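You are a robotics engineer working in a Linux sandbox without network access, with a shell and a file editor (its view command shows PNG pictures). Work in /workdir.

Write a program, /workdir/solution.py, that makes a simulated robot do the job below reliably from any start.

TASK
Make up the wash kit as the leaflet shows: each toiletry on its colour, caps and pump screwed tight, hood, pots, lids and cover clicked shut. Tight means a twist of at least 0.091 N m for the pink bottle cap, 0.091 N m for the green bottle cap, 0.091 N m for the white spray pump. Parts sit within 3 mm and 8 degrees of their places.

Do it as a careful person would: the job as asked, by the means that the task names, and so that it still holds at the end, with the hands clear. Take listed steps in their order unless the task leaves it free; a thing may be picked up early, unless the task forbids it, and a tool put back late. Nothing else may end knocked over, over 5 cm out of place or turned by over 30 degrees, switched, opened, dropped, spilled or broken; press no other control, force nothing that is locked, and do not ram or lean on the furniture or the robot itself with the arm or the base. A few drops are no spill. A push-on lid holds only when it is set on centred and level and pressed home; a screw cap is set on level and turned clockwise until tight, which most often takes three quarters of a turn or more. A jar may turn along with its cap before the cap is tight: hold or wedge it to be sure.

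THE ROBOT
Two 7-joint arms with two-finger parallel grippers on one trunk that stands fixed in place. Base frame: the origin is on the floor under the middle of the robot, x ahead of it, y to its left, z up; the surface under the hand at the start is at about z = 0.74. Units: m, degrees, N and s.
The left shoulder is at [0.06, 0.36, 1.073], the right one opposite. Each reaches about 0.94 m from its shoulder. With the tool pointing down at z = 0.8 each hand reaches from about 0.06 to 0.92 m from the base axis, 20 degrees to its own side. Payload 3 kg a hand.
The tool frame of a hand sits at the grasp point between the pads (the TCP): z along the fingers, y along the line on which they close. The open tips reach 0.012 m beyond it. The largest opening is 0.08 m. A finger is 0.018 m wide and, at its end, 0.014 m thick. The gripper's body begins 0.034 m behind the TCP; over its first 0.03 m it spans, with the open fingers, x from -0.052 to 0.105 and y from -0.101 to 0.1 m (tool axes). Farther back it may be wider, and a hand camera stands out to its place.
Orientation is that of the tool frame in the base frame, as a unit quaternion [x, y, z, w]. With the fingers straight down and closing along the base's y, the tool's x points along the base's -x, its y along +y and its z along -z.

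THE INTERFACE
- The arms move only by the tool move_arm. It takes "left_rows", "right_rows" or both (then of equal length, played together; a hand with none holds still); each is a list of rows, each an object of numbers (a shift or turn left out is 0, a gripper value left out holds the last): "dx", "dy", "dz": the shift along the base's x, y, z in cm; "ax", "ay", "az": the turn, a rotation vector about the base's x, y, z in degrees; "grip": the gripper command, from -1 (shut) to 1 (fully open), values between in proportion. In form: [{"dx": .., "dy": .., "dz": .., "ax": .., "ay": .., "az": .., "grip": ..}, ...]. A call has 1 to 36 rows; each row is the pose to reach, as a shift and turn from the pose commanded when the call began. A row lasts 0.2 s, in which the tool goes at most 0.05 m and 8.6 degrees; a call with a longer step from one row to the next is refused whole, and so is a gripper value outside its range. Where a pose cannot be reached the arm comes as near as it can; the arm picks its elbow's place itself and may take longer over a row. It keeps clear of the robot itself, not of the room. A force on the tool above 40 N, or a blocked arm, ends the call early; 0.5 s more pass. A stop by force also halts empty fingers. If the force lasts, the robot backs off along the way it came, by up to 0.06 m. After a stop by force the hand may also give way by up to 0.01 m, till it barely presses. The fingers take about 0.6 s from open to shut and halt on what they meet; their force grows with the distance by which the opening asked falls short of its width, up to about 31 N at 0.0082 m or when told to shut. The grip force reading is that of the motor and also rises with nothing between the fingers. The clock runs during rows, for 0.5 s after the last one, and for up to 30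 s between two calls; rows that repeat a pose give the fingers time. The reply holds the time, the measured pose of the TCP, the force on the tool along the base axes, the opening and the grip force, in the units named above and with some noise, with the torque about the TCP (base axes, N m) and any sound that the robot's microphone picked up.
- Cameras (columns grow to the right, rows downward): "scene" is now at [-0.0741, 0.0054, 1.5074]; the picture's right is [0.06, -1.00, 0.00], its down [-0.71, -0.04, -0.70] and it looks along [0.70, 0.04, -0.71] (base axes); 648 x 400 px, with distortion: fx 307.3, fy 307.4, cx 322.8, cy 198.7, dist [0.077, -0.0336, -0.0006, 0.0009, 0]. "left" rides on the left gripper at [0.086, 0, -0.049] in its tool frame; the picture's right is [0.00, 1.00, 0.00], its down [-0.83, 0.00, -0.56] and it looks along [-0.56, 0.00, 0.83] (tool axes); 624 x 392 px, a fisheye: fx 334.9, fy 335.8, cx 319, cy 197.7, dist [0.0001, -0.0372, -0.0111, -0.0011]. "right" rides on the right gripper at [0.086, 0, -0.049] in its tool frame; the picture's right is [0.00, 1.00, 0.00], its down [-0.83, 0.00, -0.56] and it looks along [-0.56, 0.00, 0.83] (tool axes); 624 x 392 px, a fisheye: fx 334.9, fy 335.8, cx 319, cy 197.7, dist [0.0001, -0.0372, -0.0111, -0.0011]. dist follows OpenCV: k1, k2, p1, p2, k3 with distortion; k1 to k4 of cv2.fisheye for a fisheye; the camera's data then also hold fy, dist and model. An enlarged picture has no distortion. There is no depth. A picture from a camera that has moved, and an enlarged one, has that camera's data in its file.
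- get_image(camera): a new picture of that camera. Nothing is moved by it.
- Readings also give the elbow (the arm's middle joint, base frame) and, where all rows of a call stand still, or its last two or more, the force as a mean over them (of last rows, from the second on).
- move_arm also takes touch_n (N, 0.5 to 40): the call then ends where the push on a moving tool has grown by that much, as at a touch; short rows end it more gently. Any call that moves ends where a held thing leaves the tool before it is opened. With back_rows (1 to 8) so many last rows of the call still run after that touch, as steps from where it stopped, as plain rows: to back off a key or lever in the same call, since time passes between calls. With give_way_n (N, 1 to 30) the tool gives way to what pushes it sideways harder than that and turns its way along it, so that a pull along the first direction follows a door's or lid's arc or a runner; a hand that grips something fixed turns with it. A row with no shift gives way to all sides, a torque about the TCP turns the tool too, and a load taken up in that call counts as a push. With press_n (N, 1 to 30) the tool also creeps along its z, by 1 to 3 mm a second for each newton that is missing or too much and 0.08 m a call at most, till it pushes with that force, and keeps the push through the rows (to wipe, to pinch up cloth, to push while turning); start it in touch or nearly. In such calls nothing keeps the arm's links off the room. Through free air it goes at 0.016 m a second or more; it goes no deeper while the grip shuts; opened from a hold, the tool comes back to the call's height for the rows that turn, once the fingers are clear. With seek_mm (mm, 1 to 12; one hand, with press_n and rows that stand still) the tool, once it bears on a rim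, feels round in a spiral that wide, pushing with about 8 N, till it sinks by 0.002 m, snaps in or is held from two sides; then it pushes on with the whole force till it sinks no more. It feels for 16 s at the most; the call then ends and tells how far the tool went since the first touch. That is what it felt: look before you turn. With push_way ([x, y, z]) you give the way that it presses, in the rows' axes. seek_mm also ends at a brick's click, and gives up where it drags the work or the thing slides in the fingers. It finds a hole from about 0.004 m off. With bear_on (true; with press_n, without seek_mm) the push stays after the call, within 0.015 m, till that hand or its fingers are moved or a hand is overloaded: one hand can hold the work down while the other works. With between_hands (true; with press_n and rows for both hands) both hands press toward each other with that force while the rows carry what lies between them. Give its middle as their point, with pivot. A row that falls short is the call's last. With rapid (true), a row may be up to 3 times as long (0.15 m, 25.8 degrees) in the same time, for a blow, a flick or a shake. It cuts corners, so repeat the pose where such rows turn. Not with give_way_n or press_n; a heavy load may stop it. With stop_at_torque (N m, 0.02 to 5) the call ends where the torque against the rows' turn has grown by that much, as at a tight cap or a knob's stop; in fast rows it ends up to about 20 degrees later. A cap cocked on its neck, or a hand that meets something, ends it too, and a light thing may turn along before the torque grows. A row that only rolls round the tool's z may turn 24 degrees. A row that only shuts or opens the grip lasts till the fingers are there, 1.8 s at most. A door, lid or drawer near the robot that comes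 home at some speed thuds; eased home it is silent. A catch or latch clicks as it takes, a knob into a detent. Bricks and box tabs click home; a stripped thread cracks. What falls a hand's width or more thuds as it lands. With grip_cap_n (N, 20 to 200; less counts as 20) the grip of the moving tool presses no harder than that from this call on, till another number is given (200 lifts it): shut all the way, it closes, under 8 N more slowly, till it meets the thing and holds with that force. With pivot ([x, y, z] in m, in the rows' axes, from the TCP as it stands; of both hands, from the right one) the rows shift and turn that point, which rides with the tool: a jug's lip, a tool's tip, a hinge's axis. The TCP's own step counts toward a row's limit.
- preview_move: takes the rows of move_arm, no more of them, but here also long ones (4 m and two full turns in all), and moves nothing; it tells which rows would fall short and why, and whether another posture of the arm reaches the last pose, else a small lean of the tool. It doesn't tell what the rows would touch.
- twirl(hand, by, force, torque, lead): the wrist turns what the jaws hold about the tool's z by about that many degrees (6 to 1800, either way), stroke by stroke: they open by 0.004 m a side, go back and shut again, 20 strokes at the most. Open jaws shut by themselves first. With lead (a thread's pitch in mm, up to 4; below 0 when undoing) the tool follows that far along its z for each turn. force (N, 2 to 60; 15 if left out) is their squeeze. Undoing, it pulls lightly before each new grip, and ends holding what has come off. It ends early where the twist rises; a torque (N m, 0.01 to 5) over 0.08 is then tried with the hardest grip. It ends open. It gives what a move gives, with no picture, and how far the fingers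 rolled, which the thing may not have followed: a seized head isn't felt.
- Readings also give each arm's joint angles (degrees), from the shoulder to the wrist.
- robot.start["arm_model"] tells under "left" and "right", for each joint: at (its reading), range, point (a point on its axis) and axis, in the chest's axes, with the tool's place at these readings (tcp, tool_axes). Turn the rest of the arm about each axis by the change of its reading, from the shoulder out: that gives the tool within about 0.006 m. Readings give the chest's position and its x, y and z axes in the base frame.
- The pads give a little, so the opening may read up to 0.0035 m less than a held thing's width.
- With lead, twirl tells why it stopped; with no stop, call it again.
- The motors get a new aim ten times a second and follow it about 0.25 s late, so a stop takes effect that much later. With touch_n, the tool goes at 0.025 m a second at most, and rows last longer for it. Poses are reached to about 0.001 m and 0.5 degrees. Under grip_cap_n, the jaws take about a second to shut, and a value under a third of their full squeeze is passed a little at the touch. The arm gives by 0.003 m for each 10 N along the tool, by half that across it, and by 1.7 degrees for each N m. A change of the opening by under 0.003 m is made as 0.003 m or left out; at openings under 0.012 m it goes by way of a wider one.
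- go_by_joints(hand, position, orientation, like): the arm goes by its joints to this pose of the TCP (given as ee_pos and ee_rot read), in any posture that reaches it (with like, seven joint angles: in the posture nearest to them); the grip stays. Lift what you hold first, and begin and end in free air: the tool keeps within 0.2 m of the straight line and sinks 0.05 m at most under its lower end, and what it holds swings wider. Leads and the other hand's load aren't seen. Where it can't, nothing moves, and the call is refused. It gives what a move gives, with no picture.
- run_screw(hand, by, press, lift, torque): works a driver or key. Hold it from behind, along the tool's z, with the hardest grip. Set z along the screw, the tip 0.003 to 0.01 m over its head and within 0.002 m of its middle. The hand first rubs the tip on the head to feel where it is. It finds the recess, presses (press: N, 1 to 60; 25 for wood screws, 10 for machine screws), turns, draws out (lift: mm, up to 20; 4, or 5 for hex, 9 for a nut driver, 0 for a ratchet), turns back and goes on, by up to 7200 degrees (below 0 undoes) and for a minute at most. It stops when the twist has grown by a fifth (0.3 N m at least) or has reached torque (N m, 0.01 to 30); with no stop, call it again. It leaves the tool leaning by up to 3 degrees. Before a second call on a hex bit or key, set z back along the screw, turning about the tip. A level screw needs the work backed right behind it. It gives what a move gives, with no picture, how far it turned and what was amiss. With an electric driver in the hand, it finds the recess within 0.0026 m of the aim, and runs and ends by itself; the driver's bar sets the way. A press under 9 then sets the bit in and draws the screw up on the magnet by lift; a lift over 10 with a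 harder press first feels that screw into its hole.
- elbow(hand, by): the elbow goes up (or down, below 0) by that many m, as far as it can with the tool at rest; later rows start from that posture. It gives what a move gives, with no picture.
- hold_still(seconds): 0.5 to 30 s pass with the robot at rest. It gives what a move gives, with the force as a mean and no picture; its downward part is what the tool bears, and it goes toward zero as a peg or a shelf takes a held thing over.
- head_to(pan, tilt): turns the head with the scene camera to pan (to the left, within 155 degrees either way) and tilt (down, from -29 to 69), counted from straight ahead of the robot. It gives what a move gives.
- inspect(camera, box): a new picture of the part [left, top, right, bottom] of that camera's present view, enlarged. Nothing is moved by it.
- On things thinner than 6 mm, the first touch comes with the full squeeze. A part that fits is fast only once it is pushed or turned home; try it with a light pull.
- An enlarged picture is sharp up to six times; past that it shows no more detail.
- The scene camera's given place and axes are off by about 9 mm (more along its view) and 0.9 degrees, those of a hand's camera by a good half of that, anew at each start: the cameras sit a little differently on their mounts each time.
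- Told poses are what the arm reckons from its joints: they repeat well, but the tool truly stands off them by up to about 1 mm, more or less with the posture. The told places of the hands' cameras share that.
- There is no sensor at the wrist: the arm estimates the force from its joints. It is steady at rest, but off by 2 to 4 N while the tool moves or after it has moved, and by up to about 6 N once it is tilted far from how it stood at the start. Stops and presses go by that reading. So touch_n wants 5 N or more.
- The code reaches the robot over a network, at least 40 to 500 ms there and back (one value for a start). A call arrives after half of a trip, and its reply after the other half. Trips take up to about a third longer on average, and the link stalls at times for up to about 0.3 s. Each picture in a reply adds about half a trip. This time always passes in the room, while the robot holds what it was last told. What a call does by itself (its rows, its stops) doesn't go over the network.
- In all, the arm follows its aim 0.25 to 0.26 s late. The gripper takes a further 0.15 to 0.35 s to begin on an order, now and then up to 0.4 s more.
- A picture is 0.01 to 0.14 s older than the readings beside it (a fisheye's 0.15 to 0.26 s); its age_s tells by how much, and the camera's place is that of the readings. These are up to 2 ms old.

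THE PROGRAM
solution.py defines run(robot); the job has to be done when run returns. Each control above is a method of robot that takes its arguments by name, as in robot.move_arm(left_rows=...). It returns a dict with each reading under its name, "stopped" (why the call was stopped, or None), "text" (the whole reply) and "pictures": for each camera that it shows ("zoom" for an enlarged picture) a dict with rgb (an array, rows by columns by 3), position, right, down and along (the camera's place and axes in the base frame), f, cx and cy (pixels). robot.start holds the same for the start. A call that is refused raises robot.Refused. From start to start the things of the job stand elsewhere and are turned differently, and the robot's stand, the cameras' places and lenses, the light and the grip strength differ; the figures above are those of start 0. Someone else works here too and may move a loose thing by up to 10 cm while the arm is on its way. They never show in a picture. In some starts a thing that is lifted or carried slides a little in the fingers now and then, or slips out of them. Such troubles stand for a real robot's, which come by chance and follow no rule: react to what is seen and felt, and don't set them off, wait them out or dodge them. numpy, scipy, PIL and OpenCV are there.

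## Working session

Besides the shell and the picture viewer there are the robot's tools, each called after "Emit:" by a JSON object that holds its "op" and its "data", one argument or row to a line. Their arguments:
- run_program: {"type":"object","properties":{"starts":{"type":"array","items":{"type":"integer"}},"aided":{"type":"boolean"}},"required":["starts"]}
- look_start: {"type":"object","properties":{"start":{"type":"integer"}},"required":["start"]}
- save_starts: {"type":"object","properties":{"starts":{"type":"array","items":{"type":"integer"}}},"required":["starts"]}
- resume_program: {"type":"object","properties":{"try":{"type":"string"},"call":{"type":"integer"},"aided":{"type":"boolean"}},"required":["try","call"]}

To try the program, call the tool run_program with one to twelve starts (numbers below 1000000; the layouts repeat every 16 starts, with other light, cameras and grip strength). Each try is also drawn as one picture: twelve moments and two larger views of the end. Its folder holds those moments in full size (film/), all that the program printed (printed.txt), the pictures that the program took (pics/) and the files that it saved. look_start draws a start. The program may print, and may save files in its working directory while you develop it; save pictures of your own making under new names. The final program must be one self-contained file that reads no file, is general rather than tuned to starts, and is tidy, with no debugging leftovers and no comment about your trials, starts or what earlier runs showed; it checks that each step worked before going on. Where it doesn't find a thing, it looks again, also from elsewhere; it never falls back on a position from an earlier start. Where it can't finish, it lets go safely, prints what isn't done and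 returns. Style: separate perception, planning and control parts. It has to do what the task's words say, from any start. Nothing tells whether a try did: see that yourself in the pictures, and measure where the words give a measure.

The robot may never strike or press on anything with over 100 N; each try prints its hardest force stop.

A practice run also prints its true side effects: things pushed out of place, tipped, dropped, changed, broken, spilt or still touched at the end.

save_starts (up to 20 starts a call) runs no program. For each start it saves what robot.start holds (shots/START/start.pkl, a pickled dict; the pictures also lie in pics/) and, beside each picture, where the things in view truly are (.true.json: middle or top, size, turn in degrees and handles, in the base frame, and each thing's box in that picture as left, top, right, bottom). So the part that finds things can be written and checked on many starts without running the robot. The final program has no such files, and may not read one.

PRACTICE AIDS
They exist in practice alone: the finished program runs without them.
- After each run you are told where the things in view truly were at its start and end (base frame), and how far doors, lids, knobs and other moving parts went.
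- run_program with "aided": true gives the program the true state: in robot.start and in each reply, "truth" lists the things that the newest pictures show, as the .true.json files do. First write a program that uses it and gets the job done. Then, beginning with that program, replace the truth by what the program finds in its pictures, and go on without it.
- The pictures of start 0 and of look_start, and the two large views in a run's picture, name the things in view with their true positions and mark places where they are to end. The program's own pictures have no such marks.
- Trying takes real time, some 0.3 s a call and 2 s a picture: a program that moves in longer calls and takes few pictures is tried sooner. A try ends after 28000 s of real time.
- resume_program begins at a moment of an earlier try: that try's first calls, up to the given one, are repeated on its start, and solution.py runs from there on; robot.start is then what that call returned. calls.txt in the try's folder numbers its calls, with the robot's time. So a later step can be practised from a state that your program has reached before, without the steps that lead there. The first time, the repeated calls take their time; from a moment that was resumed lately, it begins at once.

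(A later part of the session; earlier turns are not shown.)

```bash
cd /workdir && cat src/3_planning.py
```

```text
# ======================================================================================
# Planning
# ======================================================================================

DOWN = np.diag([-1.0, 1.0, -1.0])
TIP, FINGER_HALF = 13.0, 9.0
CAMERA_PLACE, CAMERA_SLANT = np.array([86.0, 0.0, -49.0]), 34.06
UPPER_ARM, FOREARM, WRIST_OFFSET, HAND_LENGTH = 326.6, 392.8, 88.0, 207.0
BODY = np.array([  # boxes in the tool's frame, for y > 0: x from, to; y from, to; z from, to
    (-19, 19, -102, 102, -48, -34), (-24, 24, -102, 102, -66, -48), (-32, 32, -102, 102, -126, -66),
    (-53, -24, -21, 21, -77, -39), (72, 110, -15, 15, -86, -46), (24, 91, -7, 7, -104, -68),
    (-48, 48, -48, 48, -280, -100)], float)
FINGER = np.array([(-9, 9, 0, 14, -7, 8), (-10.5, 10.5, 0, 20, -16, -7), (-10.5, 10.5, 0, 26.5, -35, -16)], float)


def attitude(heading, pitch=0.0, roll=0.0):
    """The tool's axes. At heading 0 the camera is on the robot's side; pitch turns the fingers away from it."""
    return turn("ZYX", (heading, -pitch, roll)) @ DOWN


def angles_of(tool):
    return Rotation.from_matrix(tool[:3, :3] @ DOWN).as_euler("ZYX", degrees=True) * (1, -1, 1)


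def hand_boxes(opening):
    return np.vstack([BODY, FINGER + np.array([0, 0, 1, 1, 0, 0]) * opening / 2])


def finger_points(opening):
    boxes = FINGER + np.array([0, 0, 1, 1, 0, 0]) * opening / 2
    points = surface([block(z0, z1 + (TIP - z1) * (z1 > 0), x1, (y1 - y0) / 2, (0, (y0 + y1) / 2)) for _, x1, y0, y1, z0, z1 in boxes], 1.5)
    return np.vstack([points, points * (1, -1, 1)])


def box_gaps(points, boxes):
    """The distance of each point to the nearest box; below 0 inside one."""
    gaps = np.maximum(boxes[:, 0::2] - points[:, None], points[:, None] - boxes[:, 1::2])
    return (np.linalg.norm(np.maximum(gaps, 0), axis=2) + np.minimum(gaps.max(axis=2), 0)).min(axis=1)


class Reach:
    """What an arm can do, with its elbow up."""

    def __init__(self, sign):
        self.sign, self.shoulder = sign, np.array([60.0, 360.0 * sign, 1073.0])

    def bearing(self, place):
        return np.degrees(np.arctan2(*(place - self.shoulder)[1::-1]))

    def posture(self, tool):
        """How far the wrist is from the shoulder, its roll from mid-range, and its bend."""
        axis = tool[:3, 2]
        hinge = tool[:3, 3] - HAND_LENGTH * axis - self.shoulder
        across = np.r_[hinge[:2], 0] / np.linalg.norm(hinge[:2])
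        for _ in range(5):
            wrist = hinge - WRIST_OFFSET * across
            span, level = np.linalg.norm(wrist), np.linalg.norm(wrist[:2])
            corner = np.arccos(min(1.0, (span ** 2 + FOREARM ** 2 - UPPER_ARM ** 2) / (2 * span * FOREARM)))
            slope = np.arctan2(wrist[2], level) - corner - np.radians(12)
            forearm = np.r_[np.cos(slope) * wrist[:2] / level, np.sin(slope)]
            aside = forearm - (forearm @ axis) * axis
            across = across + 2 * aside / np.linalg.norm(aside)
            across = across - (across @ axis) * axis
            across /= np.linalg.norm(across)
        roll = np.degrees(np.arctan2(across @ tool[:3, 1], -across @ tool[:3, 0]))
        return span, wrap(roll - 45 * self.sign), np.degrees(np.arcsin(np.linalg.norm(aside)))

    def cost(self, tool):
        span, roll, bend = self.posture(tool)
        if span > 714 or abs(roll) > 150 or bend < 9:
            return np.inf
        return 3 * ramp(span, 680, 714) ** 2 + 3 * ramp(abs(roll), 100, 150) ** 2 + 3 * ramp(bend, 25, 9) ** 2

    def unwound(self, tool):
        """The tool's angles, with the heading counted the way that the wrist turns to get there."""
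        angles = angles_of(tool)
        near = self.bearing(tool[:3, 3]) - self.posture(tool)[1] - 45 * self.sign
        angles[0] = near + wrap(angles[0] - near)
        return angles

    def between(self, start, end, fractions):
        first, last = self.unwound(start), self.unwound(end)
        return [make_pose(start[:3, 3] + f * (end - start)[:3, 3], attitude(*first + f * (last - first))) for f in fractions]

    def sweep(self, start, end):
        """The length of a move, and the angle that it turns."""
        return distance(start, end), abs(self.unwound(end) - self.unwound(start)).sum()


class Obstacles:
    """Points on things, and the table."""

    def __init__(self, points, table):
        self.points, self.table = points, table

    def near(self, place, radius):
        return Obstacles(self.points[np.linalg.norm(self.points[:, :2] - place[:2], axis=1) < radius], self.table)

    def gap(self, frame, boxes, enough=30.0):
        """How far boxes in a frame (mirrored in its y) are from the nearest thing."""
        up = frame[2, :3] * (1, -np.sign(frame[2, 1]), 1)
        lowest = frame[2, 3] + np.minimum(boxes[:, 0::2] * up, boxes[:, 1::2] * up).sum(axis=1).min()
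        local = apply(inverse(frame), self.points[self.points[:, 2] > lowest - enough])
        local[:, 1] = abs(local[:, 1])
        local = local[((local > boxes[:, 0::2].min(axis=0) - enough) & (local < boxes[:, 1::2].max(axis=0) + enough)).all(axis=1)]
        return min(box_gaps(local, boxes).min(initial=enough), lowest - self.table)

    def hand_gap(self, tool, opening, lifts=(0,), enough=8.0):
        """The least room round the hand as it comes straight down to a pose."""
        boxes, least = hand_boxes(opening), enough
        for lift in lifts:
            least = min(least, self.gap(raised(tool, lift), boxes, enough))
            if least < 0:
                break
        return least

    def shade(self, eye, points):
        """The share of the points that cannot be seen from a place."""
        rays = points - eye
        lengths = np.linalg.norm(rays, axis=1)
        along = (self.points - eye) @ (rays / lengths[:, None]).T
        aside = ((self.points - eye) ** 2).sum(axis=1)[:, None] - along ** 2
        return ((aside < 9) & (along > 0) & (along < lengths - 5)).any(axis=0).mean()


def cheapest(options, cost, most=1):
    """The best of (least cost, option) pairs by a further cost, which is worked out only where it can matter."""
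    best = []
    for least, option in sorted(options, key=lambda pair: pair[0]):
        if least == np.inf or len(best) >= most and least >= best[most - 1][0]:
            break
        best = sorted(best + [(least + cost(option), option)], key=lambda pair: pair[0])
    return [pair for pair in best[:most] if pair[0] < np.inf]


def room_cost(gap, wanted=6.0, least=0.5):
    return 12 * ramp(gap, wanted, 0) ** 2 if gap >= least else np.inf


def viewpoint(target, heading, slant, span):
    """The tool's pose at which its camera looks at a point, slant degrees off the vertical."""
    axes = attitude(heading, slant - CAMERA_SLANT)
    along = np.array([-np.sin(np.radians(CAMERA_SLANT)), 0, np.cos(np.radians(CAMERA_SLANT))])
    return make_pose(target - axes @ (span * along + CAMERA_PLACE), axes)


def plan_look(reach, obstacles, points, heading, slant, span, screens=None, wanted=None):
    """A free pose, near the one asked for, that faces the points and sees the wanted ones past the screens."""
    target, wanted = (points.min(axis=0) + points.max(axis=0)) / 2, points if wanted is None else wanted
    obstacles, screens = obstacles.near(target, span + 250), (screens or obstacles).near(target, span)
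    options = []
    for swing, lean, farther in itertools.product(range(-180, 180, 20), (0, -12, 10, 22), (0, 35, 80)):
        tool = viewpoint(target, heading + swing, slant + lean, span + farther)
        options.append((abs(swing) / 40 + abs(lean) / 12 + farther / 50 + reach.cost(tool), tool))

    def cost(tool):
        return (room_cost(obstacles.hand_gap(tool, 80, enough=18), 18, 10)
                + 8 * screens.shade(apply(tool, CAMERA_PLACE), wanted[::max(1, len(wanted) // 16)]))

    best = cheapest(options, cost)
    if not best:
        raise Trouble("there is no place to look from")
    return best[0][1]


def plan_way(reach, obstacles, start, end, opening, load=None, margin=12.0):
    """Up, across and down. load: the box of what is held, and its pose in the tool's frame. A load is carried
    as low as is clear; an empty hand that goes far stays above anything that may stand on the table."""
    length, angle = reach.sweep(start, end)
    if not load and offset(start, end) > 150:
        obstacles = Obstacles(obstacles.points, obstacles.table + TUBE.height)
    fractions = np.linspace(0, 1, int(max(length / 20, angle / 10)) + 2)

    def clear(tool):
        if load and obstacles.gap(tool @ load[1], load[0], margin) < margin:
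            return False
        return obstacles.hand_gap(tool, opening, enough=margin) >= margin

    low = min(start[2, 3], end[2, 3])
    for height in np.arange(low, low + 330, 10):
        corners = [raised(pose, max(height - pose[2, 3], 0)) for pose in (start, end)]
        if all(clear(tool) for tool in reach.between(*corners, fractions)):
            return corners + [end]
    raise Trouble("there is no free way")


@dataclass
class Hold:
    """A way to take a thing. spots: where the fingertips come down to, in its own frame; turns: headings
    of the hand in that frame; drop: how far above its seat it has to be let go for the fingers to fit."""
    width: float
    spots: tuple
    turns: tuple = (0,)
    pitches: tuple = (0,)
    drop: float = 0.0
    play: float = 14.0
    squeeze: float = 5.5
    release: float = 7.0
    risk: float = 0.0


ANY_TURN = tuple(range(0, 360, 15))
LEANS = (0, 15, -15, 25, -25, 35, -35, 45, -45)
WALL_HOLDS = [Hold(3, ((0, -53.5, 16), (-54, -53.5, 16), (54, -53.5, 16)), (0, 180), (0, 15, -15), play=16),
              Hold(3, ((-80.5, -27, 16), (80.5, -27, 16), (-80.5, 27, 16), (80.5, 27, 16)), (90, 270), (0, 15, -15), play=16)]
RACK_HOLDS = [Hold(4, ((0, 0, 8),), (0, 180), (0, 15, -15))]
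HOLDS = {
    **{SHAPES[f"{colour} bottle"]: [Hold(20, ((0, 0, 63.5),), ANY_TURN, (0, 15, -15, 25, -25))] for colour in ("pink", "green", "blue")},
    **{SHAPES[f"{colour} cap"]: [Hold(27.4, ((0, 0, 6),), squeeze=10)] for colour in ("pink", "green")},
    SHAPES["hood"]: [Hold(23.6, ((0, 0, 7),))],
    SHAPES["orange pot"]: [Hold(43, ((0, 0, 15),), pitches=LEANS, drop=6, squeeze=4)],
    SHAPES["purple pot"]: [Hold(43, ((0, 0, 9),), pitches=LEANS, squeeze=4)],
    SHAPES["pot lid"]: [Hold(43.4, ((0, 0, 2.5),), pitches=LEANS)],
    NOZZLE: [Hold(20, ((0, 0, 7),))],
    PUMP: [Hold(27.4, ((0, 0, 56),), squeeze=10)],
    HOLDER: [Hold(40.6, ((0, 0, 10),), pitches=LEANS, drop=11)],
    SOAP: [Hold(32.8, ((0, 0, 12.5),), pitches=LEANS, drop=6.5)]
    + [Hold(32.8, ((-side * back, 0, z),), pitches=(side * lean,), drop=19 - z)
       for side in (1, -1) for lean, back, z in ((15, 16, 9), (25, 16, 7), (35, 14, 7))],
    SOAP_LID: [Hold(45.5, ((-side * back, 0, 7.3),), pitches=(side * 15, side * 22), drop=5, squeeze=3, release=0, risk=1.5 * (back - 19))
               for side in (1, -1) for back in (19, 20.5, 22, 23.5, 25)],
    TUBE: [Hold(2.5, ((0, 0, 83),), (0, 180), (0, 15, -15), play=20)],
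    COVER: [Hold(14.5, ((0, 0, 100.5),), play=20, squeeze=10), Hold(58, ((0, 0, 100.5),), (90,), LEANS[1:], squeeze=10)],
    LONG_DIVIDER: [Hold(4, ((0, 0, 8), (14, 0, 8), (-14, 0, 8)), pitches=(0, 15, -15))],
    SHORT_DIVIDER: [Hold(4, ((-15, 0, 8), (15, 0, 8), (-30, 0, 8), (30, 0, 8)), pitches=(0, 15, -15))],
}
ROOM_FOR_SOAP_LID = upright(-3.2, 3.2)  # the pots wait there, off the middle of their cell


@dataclass
class Transfer:
    """grasp: the tool in the thing's frame; spins: the turns about its axis that are applied at its source and goal."""
    hold: Hold
    grasp: np.ndarray
    spins: tuple


def fingertips_at(point, heading, pitch):
    """The tool's pose at which the lowest edge of the fingers is at a point."""
    axes = attitude(heading, pitch)
    corner = axes @ (FINGER_HALF * np.sign(pitch), 0, TIP)
    contact = axes @ (0.7 * FINGER_HALF * np.clip(pitch / 25, -1, 1), 0, TIP)
    return make_pose(point - np.r_[contact[:2], corner[2]], axes)


def best_spin(reach, obstacles, pose, period, grasp, opening):
    """Of the turns that leave a thing looking the same, the one at which a grasp is easiest, after its cost."""
    def tool(spin):
        return pose @ upright(yaw=spin) @ grasp

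    options = [(reach.cost(tool(spin)) + abs(wrap(angles_of(tool(spin))[0] - reach.bearing(pose[:3, 3]))) / 200, spin)
               for spin in range(0, 360, period or 15)]
    best = cheapest(options, lambda spin: room_cost(obstacles.hand_gap(tool(spin), opening, (0, 12, 25, 40, 60, 85))))
    return best[0] if best else (np.inf, 0)


def plan_transfers(reach, obstacles, source, goal, period, holds, most):
    """Ways to take a thing from one pose to another, each after its cost, best first."""
    options = [(abs(pitch) / 15 + hold.drop / 5 + hold.risk + k / 2, Transfer(hold, fingertips_at(np.array(spot), heading, pitch), ()))
               for hold in holds for k, spot in enumerate(hold.spots) for heading in hold.turns for pitch in hold.pitches]
    at_source, at_goal = obstacles.near(source[:3, 3], 330), obstacles.near(goal[:3, 3], 330)

    def cost(way):
        put = best_spin(reach, at_goal, raised(goal, way.hold.drop), period, way.grasp, way.hold.width + way.hold.release)
        take = best_spin(reach, at_source, source, period, way.grasp, way.hold.width + way.hold.play) if put[0] < np.inf else put
        way.spins = take[1], put[1]
        return take[0] + put[0] + (period > 0 and take[1] != put[1])

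    return cheapest(options, cost, most)


def way_in(shape, goal, entry):
    """The poses through which a thing goes down to a seat. A divider enters one end first, and is leaned on that end."""
    if shape not in DIVIDERS:
        return [raised(goal, entry + 3)]
    steps = ((-1.7, -5, -16), (-1.7, 5, -6), (0.7, 5.5, -5), (1, 6.5, 6.5), (0.3, 9, 9))
    return [goal @ twist((shift, 0, entry - (first + last) / 2, 0, np.degrees((first - last) / 2 / shape.box[0, 1]), 0))
            for shift, first, last in steps]


def plan_push(reach, obstacles, top, opening):
    """The tool's poses, best first, at which its fingertips bear on a point."""
    options = []
    for heading, pitch in itertools.product(range(0, 360, 15), (0, 15, -15, 25, -25, 35, -35, 45, -45)):
        axes = attitude(heading, pitch)
        tool = make_pose(top - axes @ (FINGER_HALF * np.sign(pitch), 0, TIP), axes)
        options.append((reach.cost(tool) + abs(pitch) / 15 + abs(wrap(heading - reach.bearing(top))) / 200, tool))
    obstacles = obstacles.near(top, 330)
    return [tool for _, tool in cheapest(options, lambda tool: room_cost(obstacles.hand_gap(tool, opening, (-3, 12, 25, 40, 60))), 8)]


BEARINGS = np.array([np.cos(np.radians(np.arange(0, 360, 2))), np.sin(np.radians(np.arange(0, 360, 2)))])


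def footprint(shape, *poses):
    """How far a thing, swept through poses, reaches along each bearing."""
    return np.max([(apply(pose, shape.points)[:, :2] @ BEARINGS).max(axis=0) for pose in poses], axis=0)


def floor_gap(first, second):
    """The distance between footprints; below 0 where they overlap."""
    return (-first - np.roll(second, BEARINGS.shape[1] // 2, axis=-1)).max(axis=-1)


def free_spots(reach, shape, pose, footprints, room=32.0):
    """Poses on the table, the nearest first, at which a thing stands clear of all others."""
    grid = np.array(list(itertools.product(range(550, 800, 10), reach.sign * np.arange(-60, 560, 10))), float)
    grid = grid[np.linalg.norm(grid - reach.shoulder[:2], axis=1) < 740]
    shifts = grid - pose[:2, 3]
    prints = footprint(shape, pose) + shifts @ BEARINGS
    gaps = np.min([floor_gap(prints, other) for other in footprints], axis=0)
    costs = np.linalg.norm(shifts, axis=1) - 3 * np.minimum(gaps, 80)
    return [upright(*shifts[k]) @ pose for k in np.argsort(costs) if gaps[k] > room]


def rack_goal(reach, rack):
    """Where the rack has to be drawn for the long divider, its farthest, to be in reach."""
    for pull in range(0, 150, 5):
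        goal = rack @ upright(y=-pull)
        if reach.posture(goal @ fingertips_at(apply(BOARDS["rack"]["long divider"], (0, 0, 8)), 0, 0))[0] < 706:
            break
    return goal


def case_goal(reaches, case, fixed, loose, reserved):
    """A pose near the case's own at which both hands reach all of it, with few things in the way."""
    def strain(pose):
        spans = [reach.posture(fingertips_at(apply(pose, (*CELLS[cell], 70)), 0, 0))[0]
                 for reach, cell in zip(reaches, ("blue", "pink"))]
        return sum(12 * ramp(span, 675, 715) ** 2 + 100 * (span > 708) for span in spans) + (wrap(yaw_of(pose) + 90) / 15) ** 2

    def hindrance(pose):
        swept = footprint(CASE, case, pose)
        if min(floor_gap(footprint(CASE, pose), other) for other in fixed + [reserved]) < 12:
            return np.inf
        return (sum(np.inf for other in fixed if floor_gap(swept, other) < 3)
                + sum(2 for other in loose if floor_gap(swept, other) < 8))

    options = [(strain(case) - 2, case)]
    for x, y, yaw in itertools.product(range(630, 720, 10), range(-45, 46, 15), range(-104, -75, 7)):
        pose = upright(x, y, case[2, 3], yaw)
        options.append((strain(pose) + offset(pose, case) / 60 + abs(wrap(yaw - yaw_of(case))) / 40, pose))
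    best = cheapest(options, hindrance)
    return best[0][1] if best else case


class World:
    """Where the things are, and which sits on which."""

    def __init__(self):
        self.poses, self.bases, self.scenery = {}, {}, np.zeros((0, 3))

    def is_packed(self, name):
        return name in FITTINGS and self.bases.get(name) == FITTINGS[name].base

    def loose(self):
        """The small parts that stand on the table by themselves."""
        return [name for name in FITTINGS if not self.bases.get(name) and name != "cover"]

    def foot(self, name):
        """The lowest part of the stack that a part belongs to; the soap lies loose in its holder."""
        return self.foot(self.bases[name]) if self.bases.get(name) in FITTINGS and name != "soap" else name

    def riders(self, name):
        return [rider for part, base in self.bases.items() if base == name for rider in (part, *self.riders(part))]

    def stack(self, name):
        return [self.foot(name), *self.riders(self.foot(name))]

    def put(self, name, pose):
        """Moves a thing, with all that is fixed to it or sits on it."""
        change = pose @ inverse(self.poses.setdefault(name, pose))
        for part in self.stack(name):
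            self.poses[part] = righted(change @ self.poses[part])

    def height(self, name):
        """How far above the table a thing stands."""
        if self.is_packed(name):
            return self.height(self.bases[name]) + FITTINGS[name].seat[2, 3]
        return BOARDS[self.bases[name]][name][2, 3] if self.bases.get(name) else 0.0

    def standing(self, name, table):
        pose = self.poses[name]
        return upright(*pose[:2, 3], table + self.height(name), yaw_of(pose))

    def seat(self, name):
        """Where a part belongs, as its base stands now."""
        base = FITTINGS[name].base
        yaw = yaw_of(self.poses[base if SHAPES[base].period else "case"])
        if base != "case" and SHAPES[base].period:
            yaw = yaw_of(self.poses["case"]) + wrap(yaw - yaw_of(self.poses["case"]), SHAPES[base].period)
        return upright(*self.poses[base][:3, 3], yaw) @ FITTINGS[name].seat

    def cloud(self, *without):
        return np.vstack([self.scenery] + [apply(pose, SHAPES[name].points) for name, pose in self.poses.items() if name not in without])

    def footprints(self, *without):
        return {name: footprint(SHAPES[name], pose) for name, pose in self.poses.items() if name not in without}
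```

```bash
cd /workdir && sed -n 1,330p src/4_control.py
```

```text
# ======================================================================================
# Control
# ======================================================================================

DEAD_BAND = np.array([0.65, 0.65, 0.65, 0.3, 0.3, 0.3])
GIVE, DRIFT = 0.62, 0.11  # mm for each newton of downward push: upward, and away from the shoulder


@dataclass
class Grasp:
    """What a hand holds. taken, pose: the thing in the tool's frame, at first and now; source: where it stood."""
    name: str
    hold: Hold
    source: np.ndarray
    width: float
    taken: np.ndarray
    pose: np.ndarray
    first_look: np.ndarray = None


class Arm:
    """One arm with its gripper and camera. centre: where along the tool's y the fingers truly meet."""

    def __init__(self, robot, side):
        self.robot, self.side = robot, side
        self.reach = Reach(1 if side == "left" else -1)
        self.grasp, self.clicked = None, False
        self.read(robot.start)
        self.camera = Camera(robot.start["pictures"][side], self.pose)
        self.aim, self.table, self.centres = self.pose, NOMINAL_TABLE, []

    @property
    def centre(self):
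        return float(np.median(self.centres or [0]))

    def read(self, reply):
        def value(name):
            return np.array(reply[f"{self.side}_{name}"], float)

        self.pose = make_pose(1000 * value("ee_pos"), Rotation.from_quat(value("ee_rot")).as_matrix())
        self.width, self.squeeze = 1000 * float(value("gripper_width")), float(value("gripper_force"))
        self.force, self.reply, self.stopped = value("wrist_force"), reply, reply["stopped"]
        self.clicked |= any(sound in reply["text"] for sound in ("click", "snap"))

    def reckon(self, aim):
        """Keeps track of the commanded pose, which the arm follows within a dead band."""
        gap = 0.9 * np.clip(np.r_[(aim - self.pose)[:3, 3], turn_between(self.pose, aim)], -DEAD_BAND, DEAD_BAND)
        self.aim = make_pose(self.pose[:3, 3] + gap[:3], twist(gap)[:3, :3] @ self.pose[:3, :3])

    def row(self, pose):
        steps = (*(pose - self.aim)[:3, 3] / 10, *turn_between(self.aim, pose))
        return dict(zip(("dx", "dy", "dz", "ax", "ay", "az"), map(float, steps)))

    def play(self, poses, opening=None, wait=0, **options):
        rows = [self.row(pose) for pose in poses]
        if opening is not None:
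            rows[wait]["grip"] = float(np.clip(opening / 40 - 1, -1, 1))
        self.read(self.robot.move_arm(**{f"{self.side}_rows": rows}, **options))
        self.reckon(poses[-1])
        if any("out of reach" in key for key in self.reply):
            raise Trouble(f"the {self.side} hand fell short")
        if self.grasp and opening is None and "left the tool" in str(self.stopped):
            raise Missing(self.grasp.name)

    def can_reach(self, corners):
        poses = [pose for start, end in zip([self.aim] + corners, corners)
                 for pose in self.reach.between(start, end, np.linspace(0, 1, 2 + int(self.reach.sweep(start, end)[1] / 60))[1:])]
        reply = self.robot.preview_move(**{f"{self.side}_rows": [self.row(pose) for pose in poses]})
        return not any("fall short" in key for key in reply)

    def move(self, *corners, speed=200.0, opening=None):
        """Goes through poses in straight, eased lines, in free air. The fingers move from the first pose on."""
        poses, wait = [], None
        for start, end in zip((self.aim,) + corners, corners):
            length, angle = self.reach.sweep(start, end)
            if length + angle > 0.05:
                count = int(np.ceil(max(length / speed * 5, angle / 7.5) + 1.05))
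                pace = np.minimum(np.minimum(np.arange(1, count + 1), np.arange(count, 0, -1)), 2.0)
                poses += self.reach.between(start, end, np.cumsum(pace) / pace.sum())
            wait = len(poses) if wait is None else wait
        poses.append(corners[-1])
        for first in range(0, len(poses), 36):
            self.play(poses[first:first + 36], opening if first <= wait < first + 36 else None, wait - first)
            if self.stopped:
                raise Trouble(f"the {self.side} hand was stopped: {self.stopped}")

    def settle(self, pose, within=0.35, aside=3.0):
        """Comes up to a pose afresh until the dead band leaves the tool close to it."""
        for attempt in range(5):
            if offset(self.pose, pose) < within:
                break
            self.play([upright(*aside * turn("z", 45 + 90 * attempt)[:2, 0], 3) @ pose, pose, pose])

    def feel(self, *corners, speed=12.0, force=6.0):
        """Goes slowly through poses, or until it touches. Tells whether it touched."""
        poses = []
        for start, end in zip((self.aim,) + corners, corners):
            count = int(np.clip(np.ceil(distance(start, end) / speed * 5), 2, 36 // len(corners)))
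            poses += self.reach.between(start, end, np.linspace(0, 1, count + 1)[1:])
        self.play(poses, touch_n=force)
        return bool(self.stopped)

    def grip(self, opening):
        self.play([self.aim], opening)

    def bear(self, poses, force, **options):
        """Goes through poses, whatever their height, while it pushes down."""
        inward = -DRIFT * force * turn("z", self.reach.bearing(self.pose[:3, 3]))[:2, 0]
        poses = [upright(*inward, self.aim[2, 3] - pose[2, 3]) @ pose for pose in poses]
        self.play(poses, press_n=force, push_way=[0, 0, -1], **options)
        if not self.stopped:
            self.aim = raised(poses[-1], self.pose[2, 3] - GIVE * self.force[2] - poses[-1][2, 3])

    def ease(self, pose):
        """Takes the push off again."""
        self.bear([pose] * 6, 4)
        self.play([raised(pose, self.pose[2, 3] - pose[2, 3])])

    def look(self, points):
        """An enlarged picture that holds the points."""
        reply = self.robot.inspect(camera=self.side, box=self.camera.box_round(self.pose, points))
        return View(reply["pictures"]["zoom"], self.camera)

    def in_view(self):
        """Points on what the hand itself brings into its camera's view."""
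        held = [apply(self.grasp.pose, SHAPES[self.grasp.name].points)] if self.grasp else []
        return apply(self.pose, np.vstack([finger_points(self.width)] + held))


class Crew:
    """The two arms, which take turns over the table."""

    def __init__(self, robot, world):
        self.arms = self.left, self.right = Arm(robot, "left"), Arm(robot, "right")
        self.world, self.busy = world, None

    def obstacles(self, arm, *without):
        return Obstacles(self.world.cloud(*without), arm.table)

    def use(self, arm):
        """Makes way for an arm by parking the other."""
        if self.busy not in (None, arm):
            self.park(self.busy)
        self.busy = arm
        return arm

    def arm_for(self, y):
        return self.use(self.left if y > 0 else self.right)

    def park(self, arm):
        self.fly(arm, make_pose((470, 420 * arm.reach.sign, 1000), DOWN))

    def travel(self, arm, goal, opening=None):
        held = [arm.grasp.name] if arm.grasp else []
        load = arm.grasp and (SHAPES[arm.grasp.name].box, arm.grasp.pose)
        arm.move(*plan_way(arm.reach, self.obstacles(arm, *held), arm.aim, goal, max(arm.width, opening or 0), load), opening=opening)

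    def fly(self, arm, goal):
        """Moves to a high pose, above all that may stand on the table."""
        height = max(arm.aim[2, 3], goal[2, 3])
        arm.move(raised(arm.aim, height - arm.aim[2, 3]), raised(goal, height - goal[2, 3]), goal)


SEARCH_ORDER = ("cover", "pink bottle", "green bottle", "blue bottle", "rack", "stand", "tube", "orange pot", "purple pot",
                "pot lid", "soap holder", "soap lid", "soap", "pink cap", "green cap", "hood")
OVERVIEWS = ((950, 280, 0, 38), (810, 290, 0, 30), (640, 370, 0, 25), (620, 130, 0, 25), (730, 0, -20, 34))  # x, y, heading, slant
FURTHER_VIEWS = ((760, 110, -70, 25), (590, 130, 70, 20), (600, 420, -70, 20), (780, 400, 50, 28))
CALIBRATION = ((70, 40, 260, 0), (20, 48, 290, 0), (0, 34, 340, 130), (0, 34, 340, -130),  # swing, slant, span, aside
               (-40, 25, 240, 0), (-85, 42, 270, 0), (-130, 25, 250, 0), (-175, 10, 260, 0))
SURE = 0.55
GRIPPED, SLIDING, STILL = (1, 1, 0.25, 0.1, 0.5, 0.3), (0.15, 0.3, 4, 0.2, 2, 0.5), (0.02,) * 6


def surroundings(points, margin):
    """The corners of an upright prism that holds the points with a margin."""
    low, high = points.min(axis=0), points.max(axis=0)
    around = np.vstack([points[:, :2] + margin * way for way in BEARINGS.T[::15]])
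    around = cv2.convexHull(around.astype(np.float32))[:, 0]
    return np.vstack([np.c_[around, np.full(len(around), z)] for z in (low[2], high[2] + margin / 2)])


class Lookout:
    """Takes the hands' cameras to where they see things, and keeps the world up to date."""

    def __init__(self, crew):
        self.crew, self.world = crew, crew.world

    def overview(self, arm, x, y, heading, slant):
        patch = rectangle(arm.table + 20, 150, 150, (x, y))
        self.crew.fly(arm, plan_look(arm.reach, Obstacles(np.zeros((0, 3)), arm.table + 115), patch, heading, slant, 380))
        return arm.look(patch)

    def calibration_views(self, arm, case):
        high = Obstacles(np.zeros((0, 3)), arm.table + 115)
        corners, views = apply(case, CASE.corners), []
        for swing, slant, span, aside in CALIBRATION:
            heading = arm.reach.bearing(case[:3, 3]) + swing * arm.reach.sign
            self.crew.fly(arm, plan_look(arm.reach, high, corners + aside * attitude(heading)[:, 1], heading, slant, span))
            views.append(arm.look(surroundings(corners, 18)))
        return views

    def calibrate(self, arm, views, slack):
        for first in (True, False):
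            sightings = [(view, detect_case(view, arm.table, 15 if first else 1)) for view in views]
            sightings = [(view, s) for view, s in sightings if s and s.support > 0.75]
            if len(sightings) < 4:
                raise Trouble("the case is not seen well enough")
            case, error = calibrate(arm.camera, sightings, arm.table, slack)
            arm.table = case[2, 3]
        note("calibrated", arm.side, len(sightings), case, error, arm.camera.mount_error[:3, 3], arm.camera.focus)
        self.world.put("case", case)

    def on_table(self, views, name, level):
        """The ways in which views may show a part standing on the table: (support, poses, bases)."""
        shape, along = SHAPES[name], [name, *self.world.riders(name)]
        clutter, taken = self.world.cloud("cover", *along), self.world.footprints(*along).values()
        places = [pose for pose in candidates(views, shape, level) if all(floor_gap(footprint(shape, pose), other) > -3 for other in taken)]
        return [(s.support, {name: s.pose}, {name: None}) for s in (confirm(views, shape, pose, clutter) for pose in places[:6])]

    def on_board(self, views, board, level):
        """The ways in which views may show a board with the parts that are still on it."""
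        known = self.world.poses.get(board)
        slots = {name: slot for name, slot in BOARDS[board].items() if self.world.bases.get(name, board) == board}
        clutter, options = self.world.cloud("cover", board, *slots), []
        for pose in board_candidates(views, slots, level, [] if known is None else [yaw_of(known)]):
            if known is None or abs(wrap(yaw_of(pose) - yaw_of(known))) < 90:
                sightings = {name: confirm(views, SHAPES[name], pose @ slot, clutter) for name, slot in slots.items()}
                supports = [sighting.support for sighting in sightings.values()]
                options.append(((np.mean(supports) + min(supports)) / 2,
                                {board: pose, **{name: s.pose for name, s in sightings.items()}}, dict.fromkeys(slots, board)))
        return options

    def identify(self, views, name, level):
        """Looks in views for a part or a board. Notes it, and tells so, if it is borne out."""
        board = name if name in BOARDS else self.world.bases.get(name)
        options = self.on_board(views, board, level) if board in BOARDS else []
        if name not in BOARDS and SHAPES[name] is not PUMP:
            options += self.on_table(views, name, level)
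        support, poses, bases = max(options, key=lambda option: option[0], default=(0, {}, {}))
        note("  identified", name, poses.get(name), support, name=name, pose=poses.get(name))
        if support > 0.6:
            self.world.poses, self.world.bases = poses | self.world.poses, self.world.bases | bases
            for part, pose in poses.items():
                self.world.put(part, pose)
        return support > 0.6

    def identify_case(self, view, level):
        sighting = detect_case(view, level, filled=[colour for colour, name in IN_CELLS.items() if self.world.is_packed(name)])
        if sighting and sighting.support > 0.5:
            self.world.put("case", sighting.pose)
            return True

    def survey(self):
        """Finds all things, and calibrates each camera on the case and on a touch of the table."""
        wide, close = {}, {}
        for arm in self.crew.arms[::-1]:
            sign = self.crew.use(arm).reach.sign
            wide[arm] = [self.overview(arm, x, y * sign, heading * sign, slant) for x, y, heading, slant in OVERVIEWS]
            case = detect_case(wide[arm][-1], arm.table, 15)
            close[arm] = self.calibration_views(arm, case.pose)
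            self.calibrate(arm, wide[arm] + close[arm], 3)
        views, level = sum(wide.values(), []), np.mean([arm.table for arm in self.crew.arms])
        self.world.scenery = leaflet_points(views, level)
        for name in [name for name in SEARCH_ORDER if not self.identify(views, name, level)]:
            self.search(name)
        for arm in self.crew.arms:
            self.touch_table(self.crew.use(arm))
            self.calibrate(arm, wide[arm] + close[arm], 0)

    def touch_table(self, arm):
        spots = free_spots(arm.reach, SOAP, upright(640, 100 * arm.reach.sign, arm.table), self.world.footprints().values(), 15)
        for spot in spots[:40:4]:
            for tool in plan_push(arm.reach, self.crew.obstacles(arm), spot[:3, 3] + (0, 0, 5), 0)[:1]:
                self.crew.travel(arm, tool, 0)
                if arm.feel(raised(tool, -11), speed=8):
                    corner = apply(arm.pose, [(x, 0, TIP) for x in (-FINGER_HALF, FINGER_HALF)])
                    note("touched", arm.side, corner[:, 2].min(), arm.table, spot)
                    arm.table = corner[:, 2].min()
                return

    def search(self, name):
        """Looks for a thing round where it was last seen, then all over the table from several sides."""
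        last = self.world.poses.get(name)
        spots = [] if last is None else [(*last[:2, 3], heading, 22) for heading in (0, 70, -70)]
        for sign in (1, -1) if last is None or last[1, 3] > 0 else (-1, 1):
            spots += [(x, y * sign, heading * sign, slant) for x, y, heading, slant in FURTHER_VIEWS + OVERVIEWS]
        for x, y, heading, slant in spots:
            arm = self.crew.arm_for(y or 1)
            view = self.overview(arm, x, y, heading, slant)
            note("  search", name, view=view)
            if self.identify_case(view, arm.table) if name == "case" else self.identify([view], name, arm.table):
                return
        raise Trouble(f"the {name} is nowhere to be seen")

    def view_of(self, arm, names, swing=0.0, slant=CAMERA_SLANT):
        """A close view of things, in which the first is hidden least."""
        corners = [apply(self.world.poses[name], SHAPES[name].corners) for name in names]
        whole = np.vstack(corners)
        span = max(150, 1.1 * np.linalg.norm(np.ptp(whole, axis=0)))
        in_case = names[0] == "case" or self.world.is_packed(names[0])
        heading = swing + (yaw_of(self.world.poses["case"]) + 90 if in_case else arm.reach.bearing(whole.mean(axis=0)))
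        screens = self.crew.obstacles(arm, "case", *self.world.stack(names[0]))
        self.crew.travel(arm, plan_look(arm.reach, self.crew.obstacles(arm), whole, heading, slant, span, screens, corners[0]))
        return arm.look(surroundings(whole, 14))

    def sight(self, arm, view, name, shift=10.0, span=5.0):
        """Fits a thing near its known pose, and notes the pose if the picture bears it out."""
        shape, guess = SHAPES[name], self.world.standing(name, arm.table)
        hidden_by = [self.world.cloud("cover", *[name] * (name != "case"), *[arm.grasp.name] if arm.grasp else []), arm.in_view()]
        sighting = fit_shape(view, shape, guess, standing(shape, shift), span, np.vstack(hidden_by))
        if offset(sighting.pose, guess) > span / 2:
            sighting = fit_shape(view, shape, righted(sighting.pose), standing(shape, shift), span, np.vstack(hidden_by))
        note("  saw", name, sighting.pose, sighting.support, "moved", (sighting.pose - guess)[:3, 3], wrap(yaw_of(sighting.pose) - yaw_of(guess)),
             view=view, sighting=sighting, name=name, pose=sighting.pose)
        if sighting.support > SURE:
            self.world.put(name, righted(sighting.pose))
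        return sighting

    def measure(self, arm, *names):
        """Finds the exact poses of things that stand together, from close by."""
        for swing in (0, 60, -60):
            view = self.view_of(arm, names, swing)
            lost = [name for name in names[::-1] if self.sight(arm, view, name).support <= SURE]
            if not lost:
                return view
        raise Missing(lost[0])

    def lie_of(self, arm, name):
        """How a lid lies that has been let go above its seat."""
        for swing in (0, 60, -60):
```

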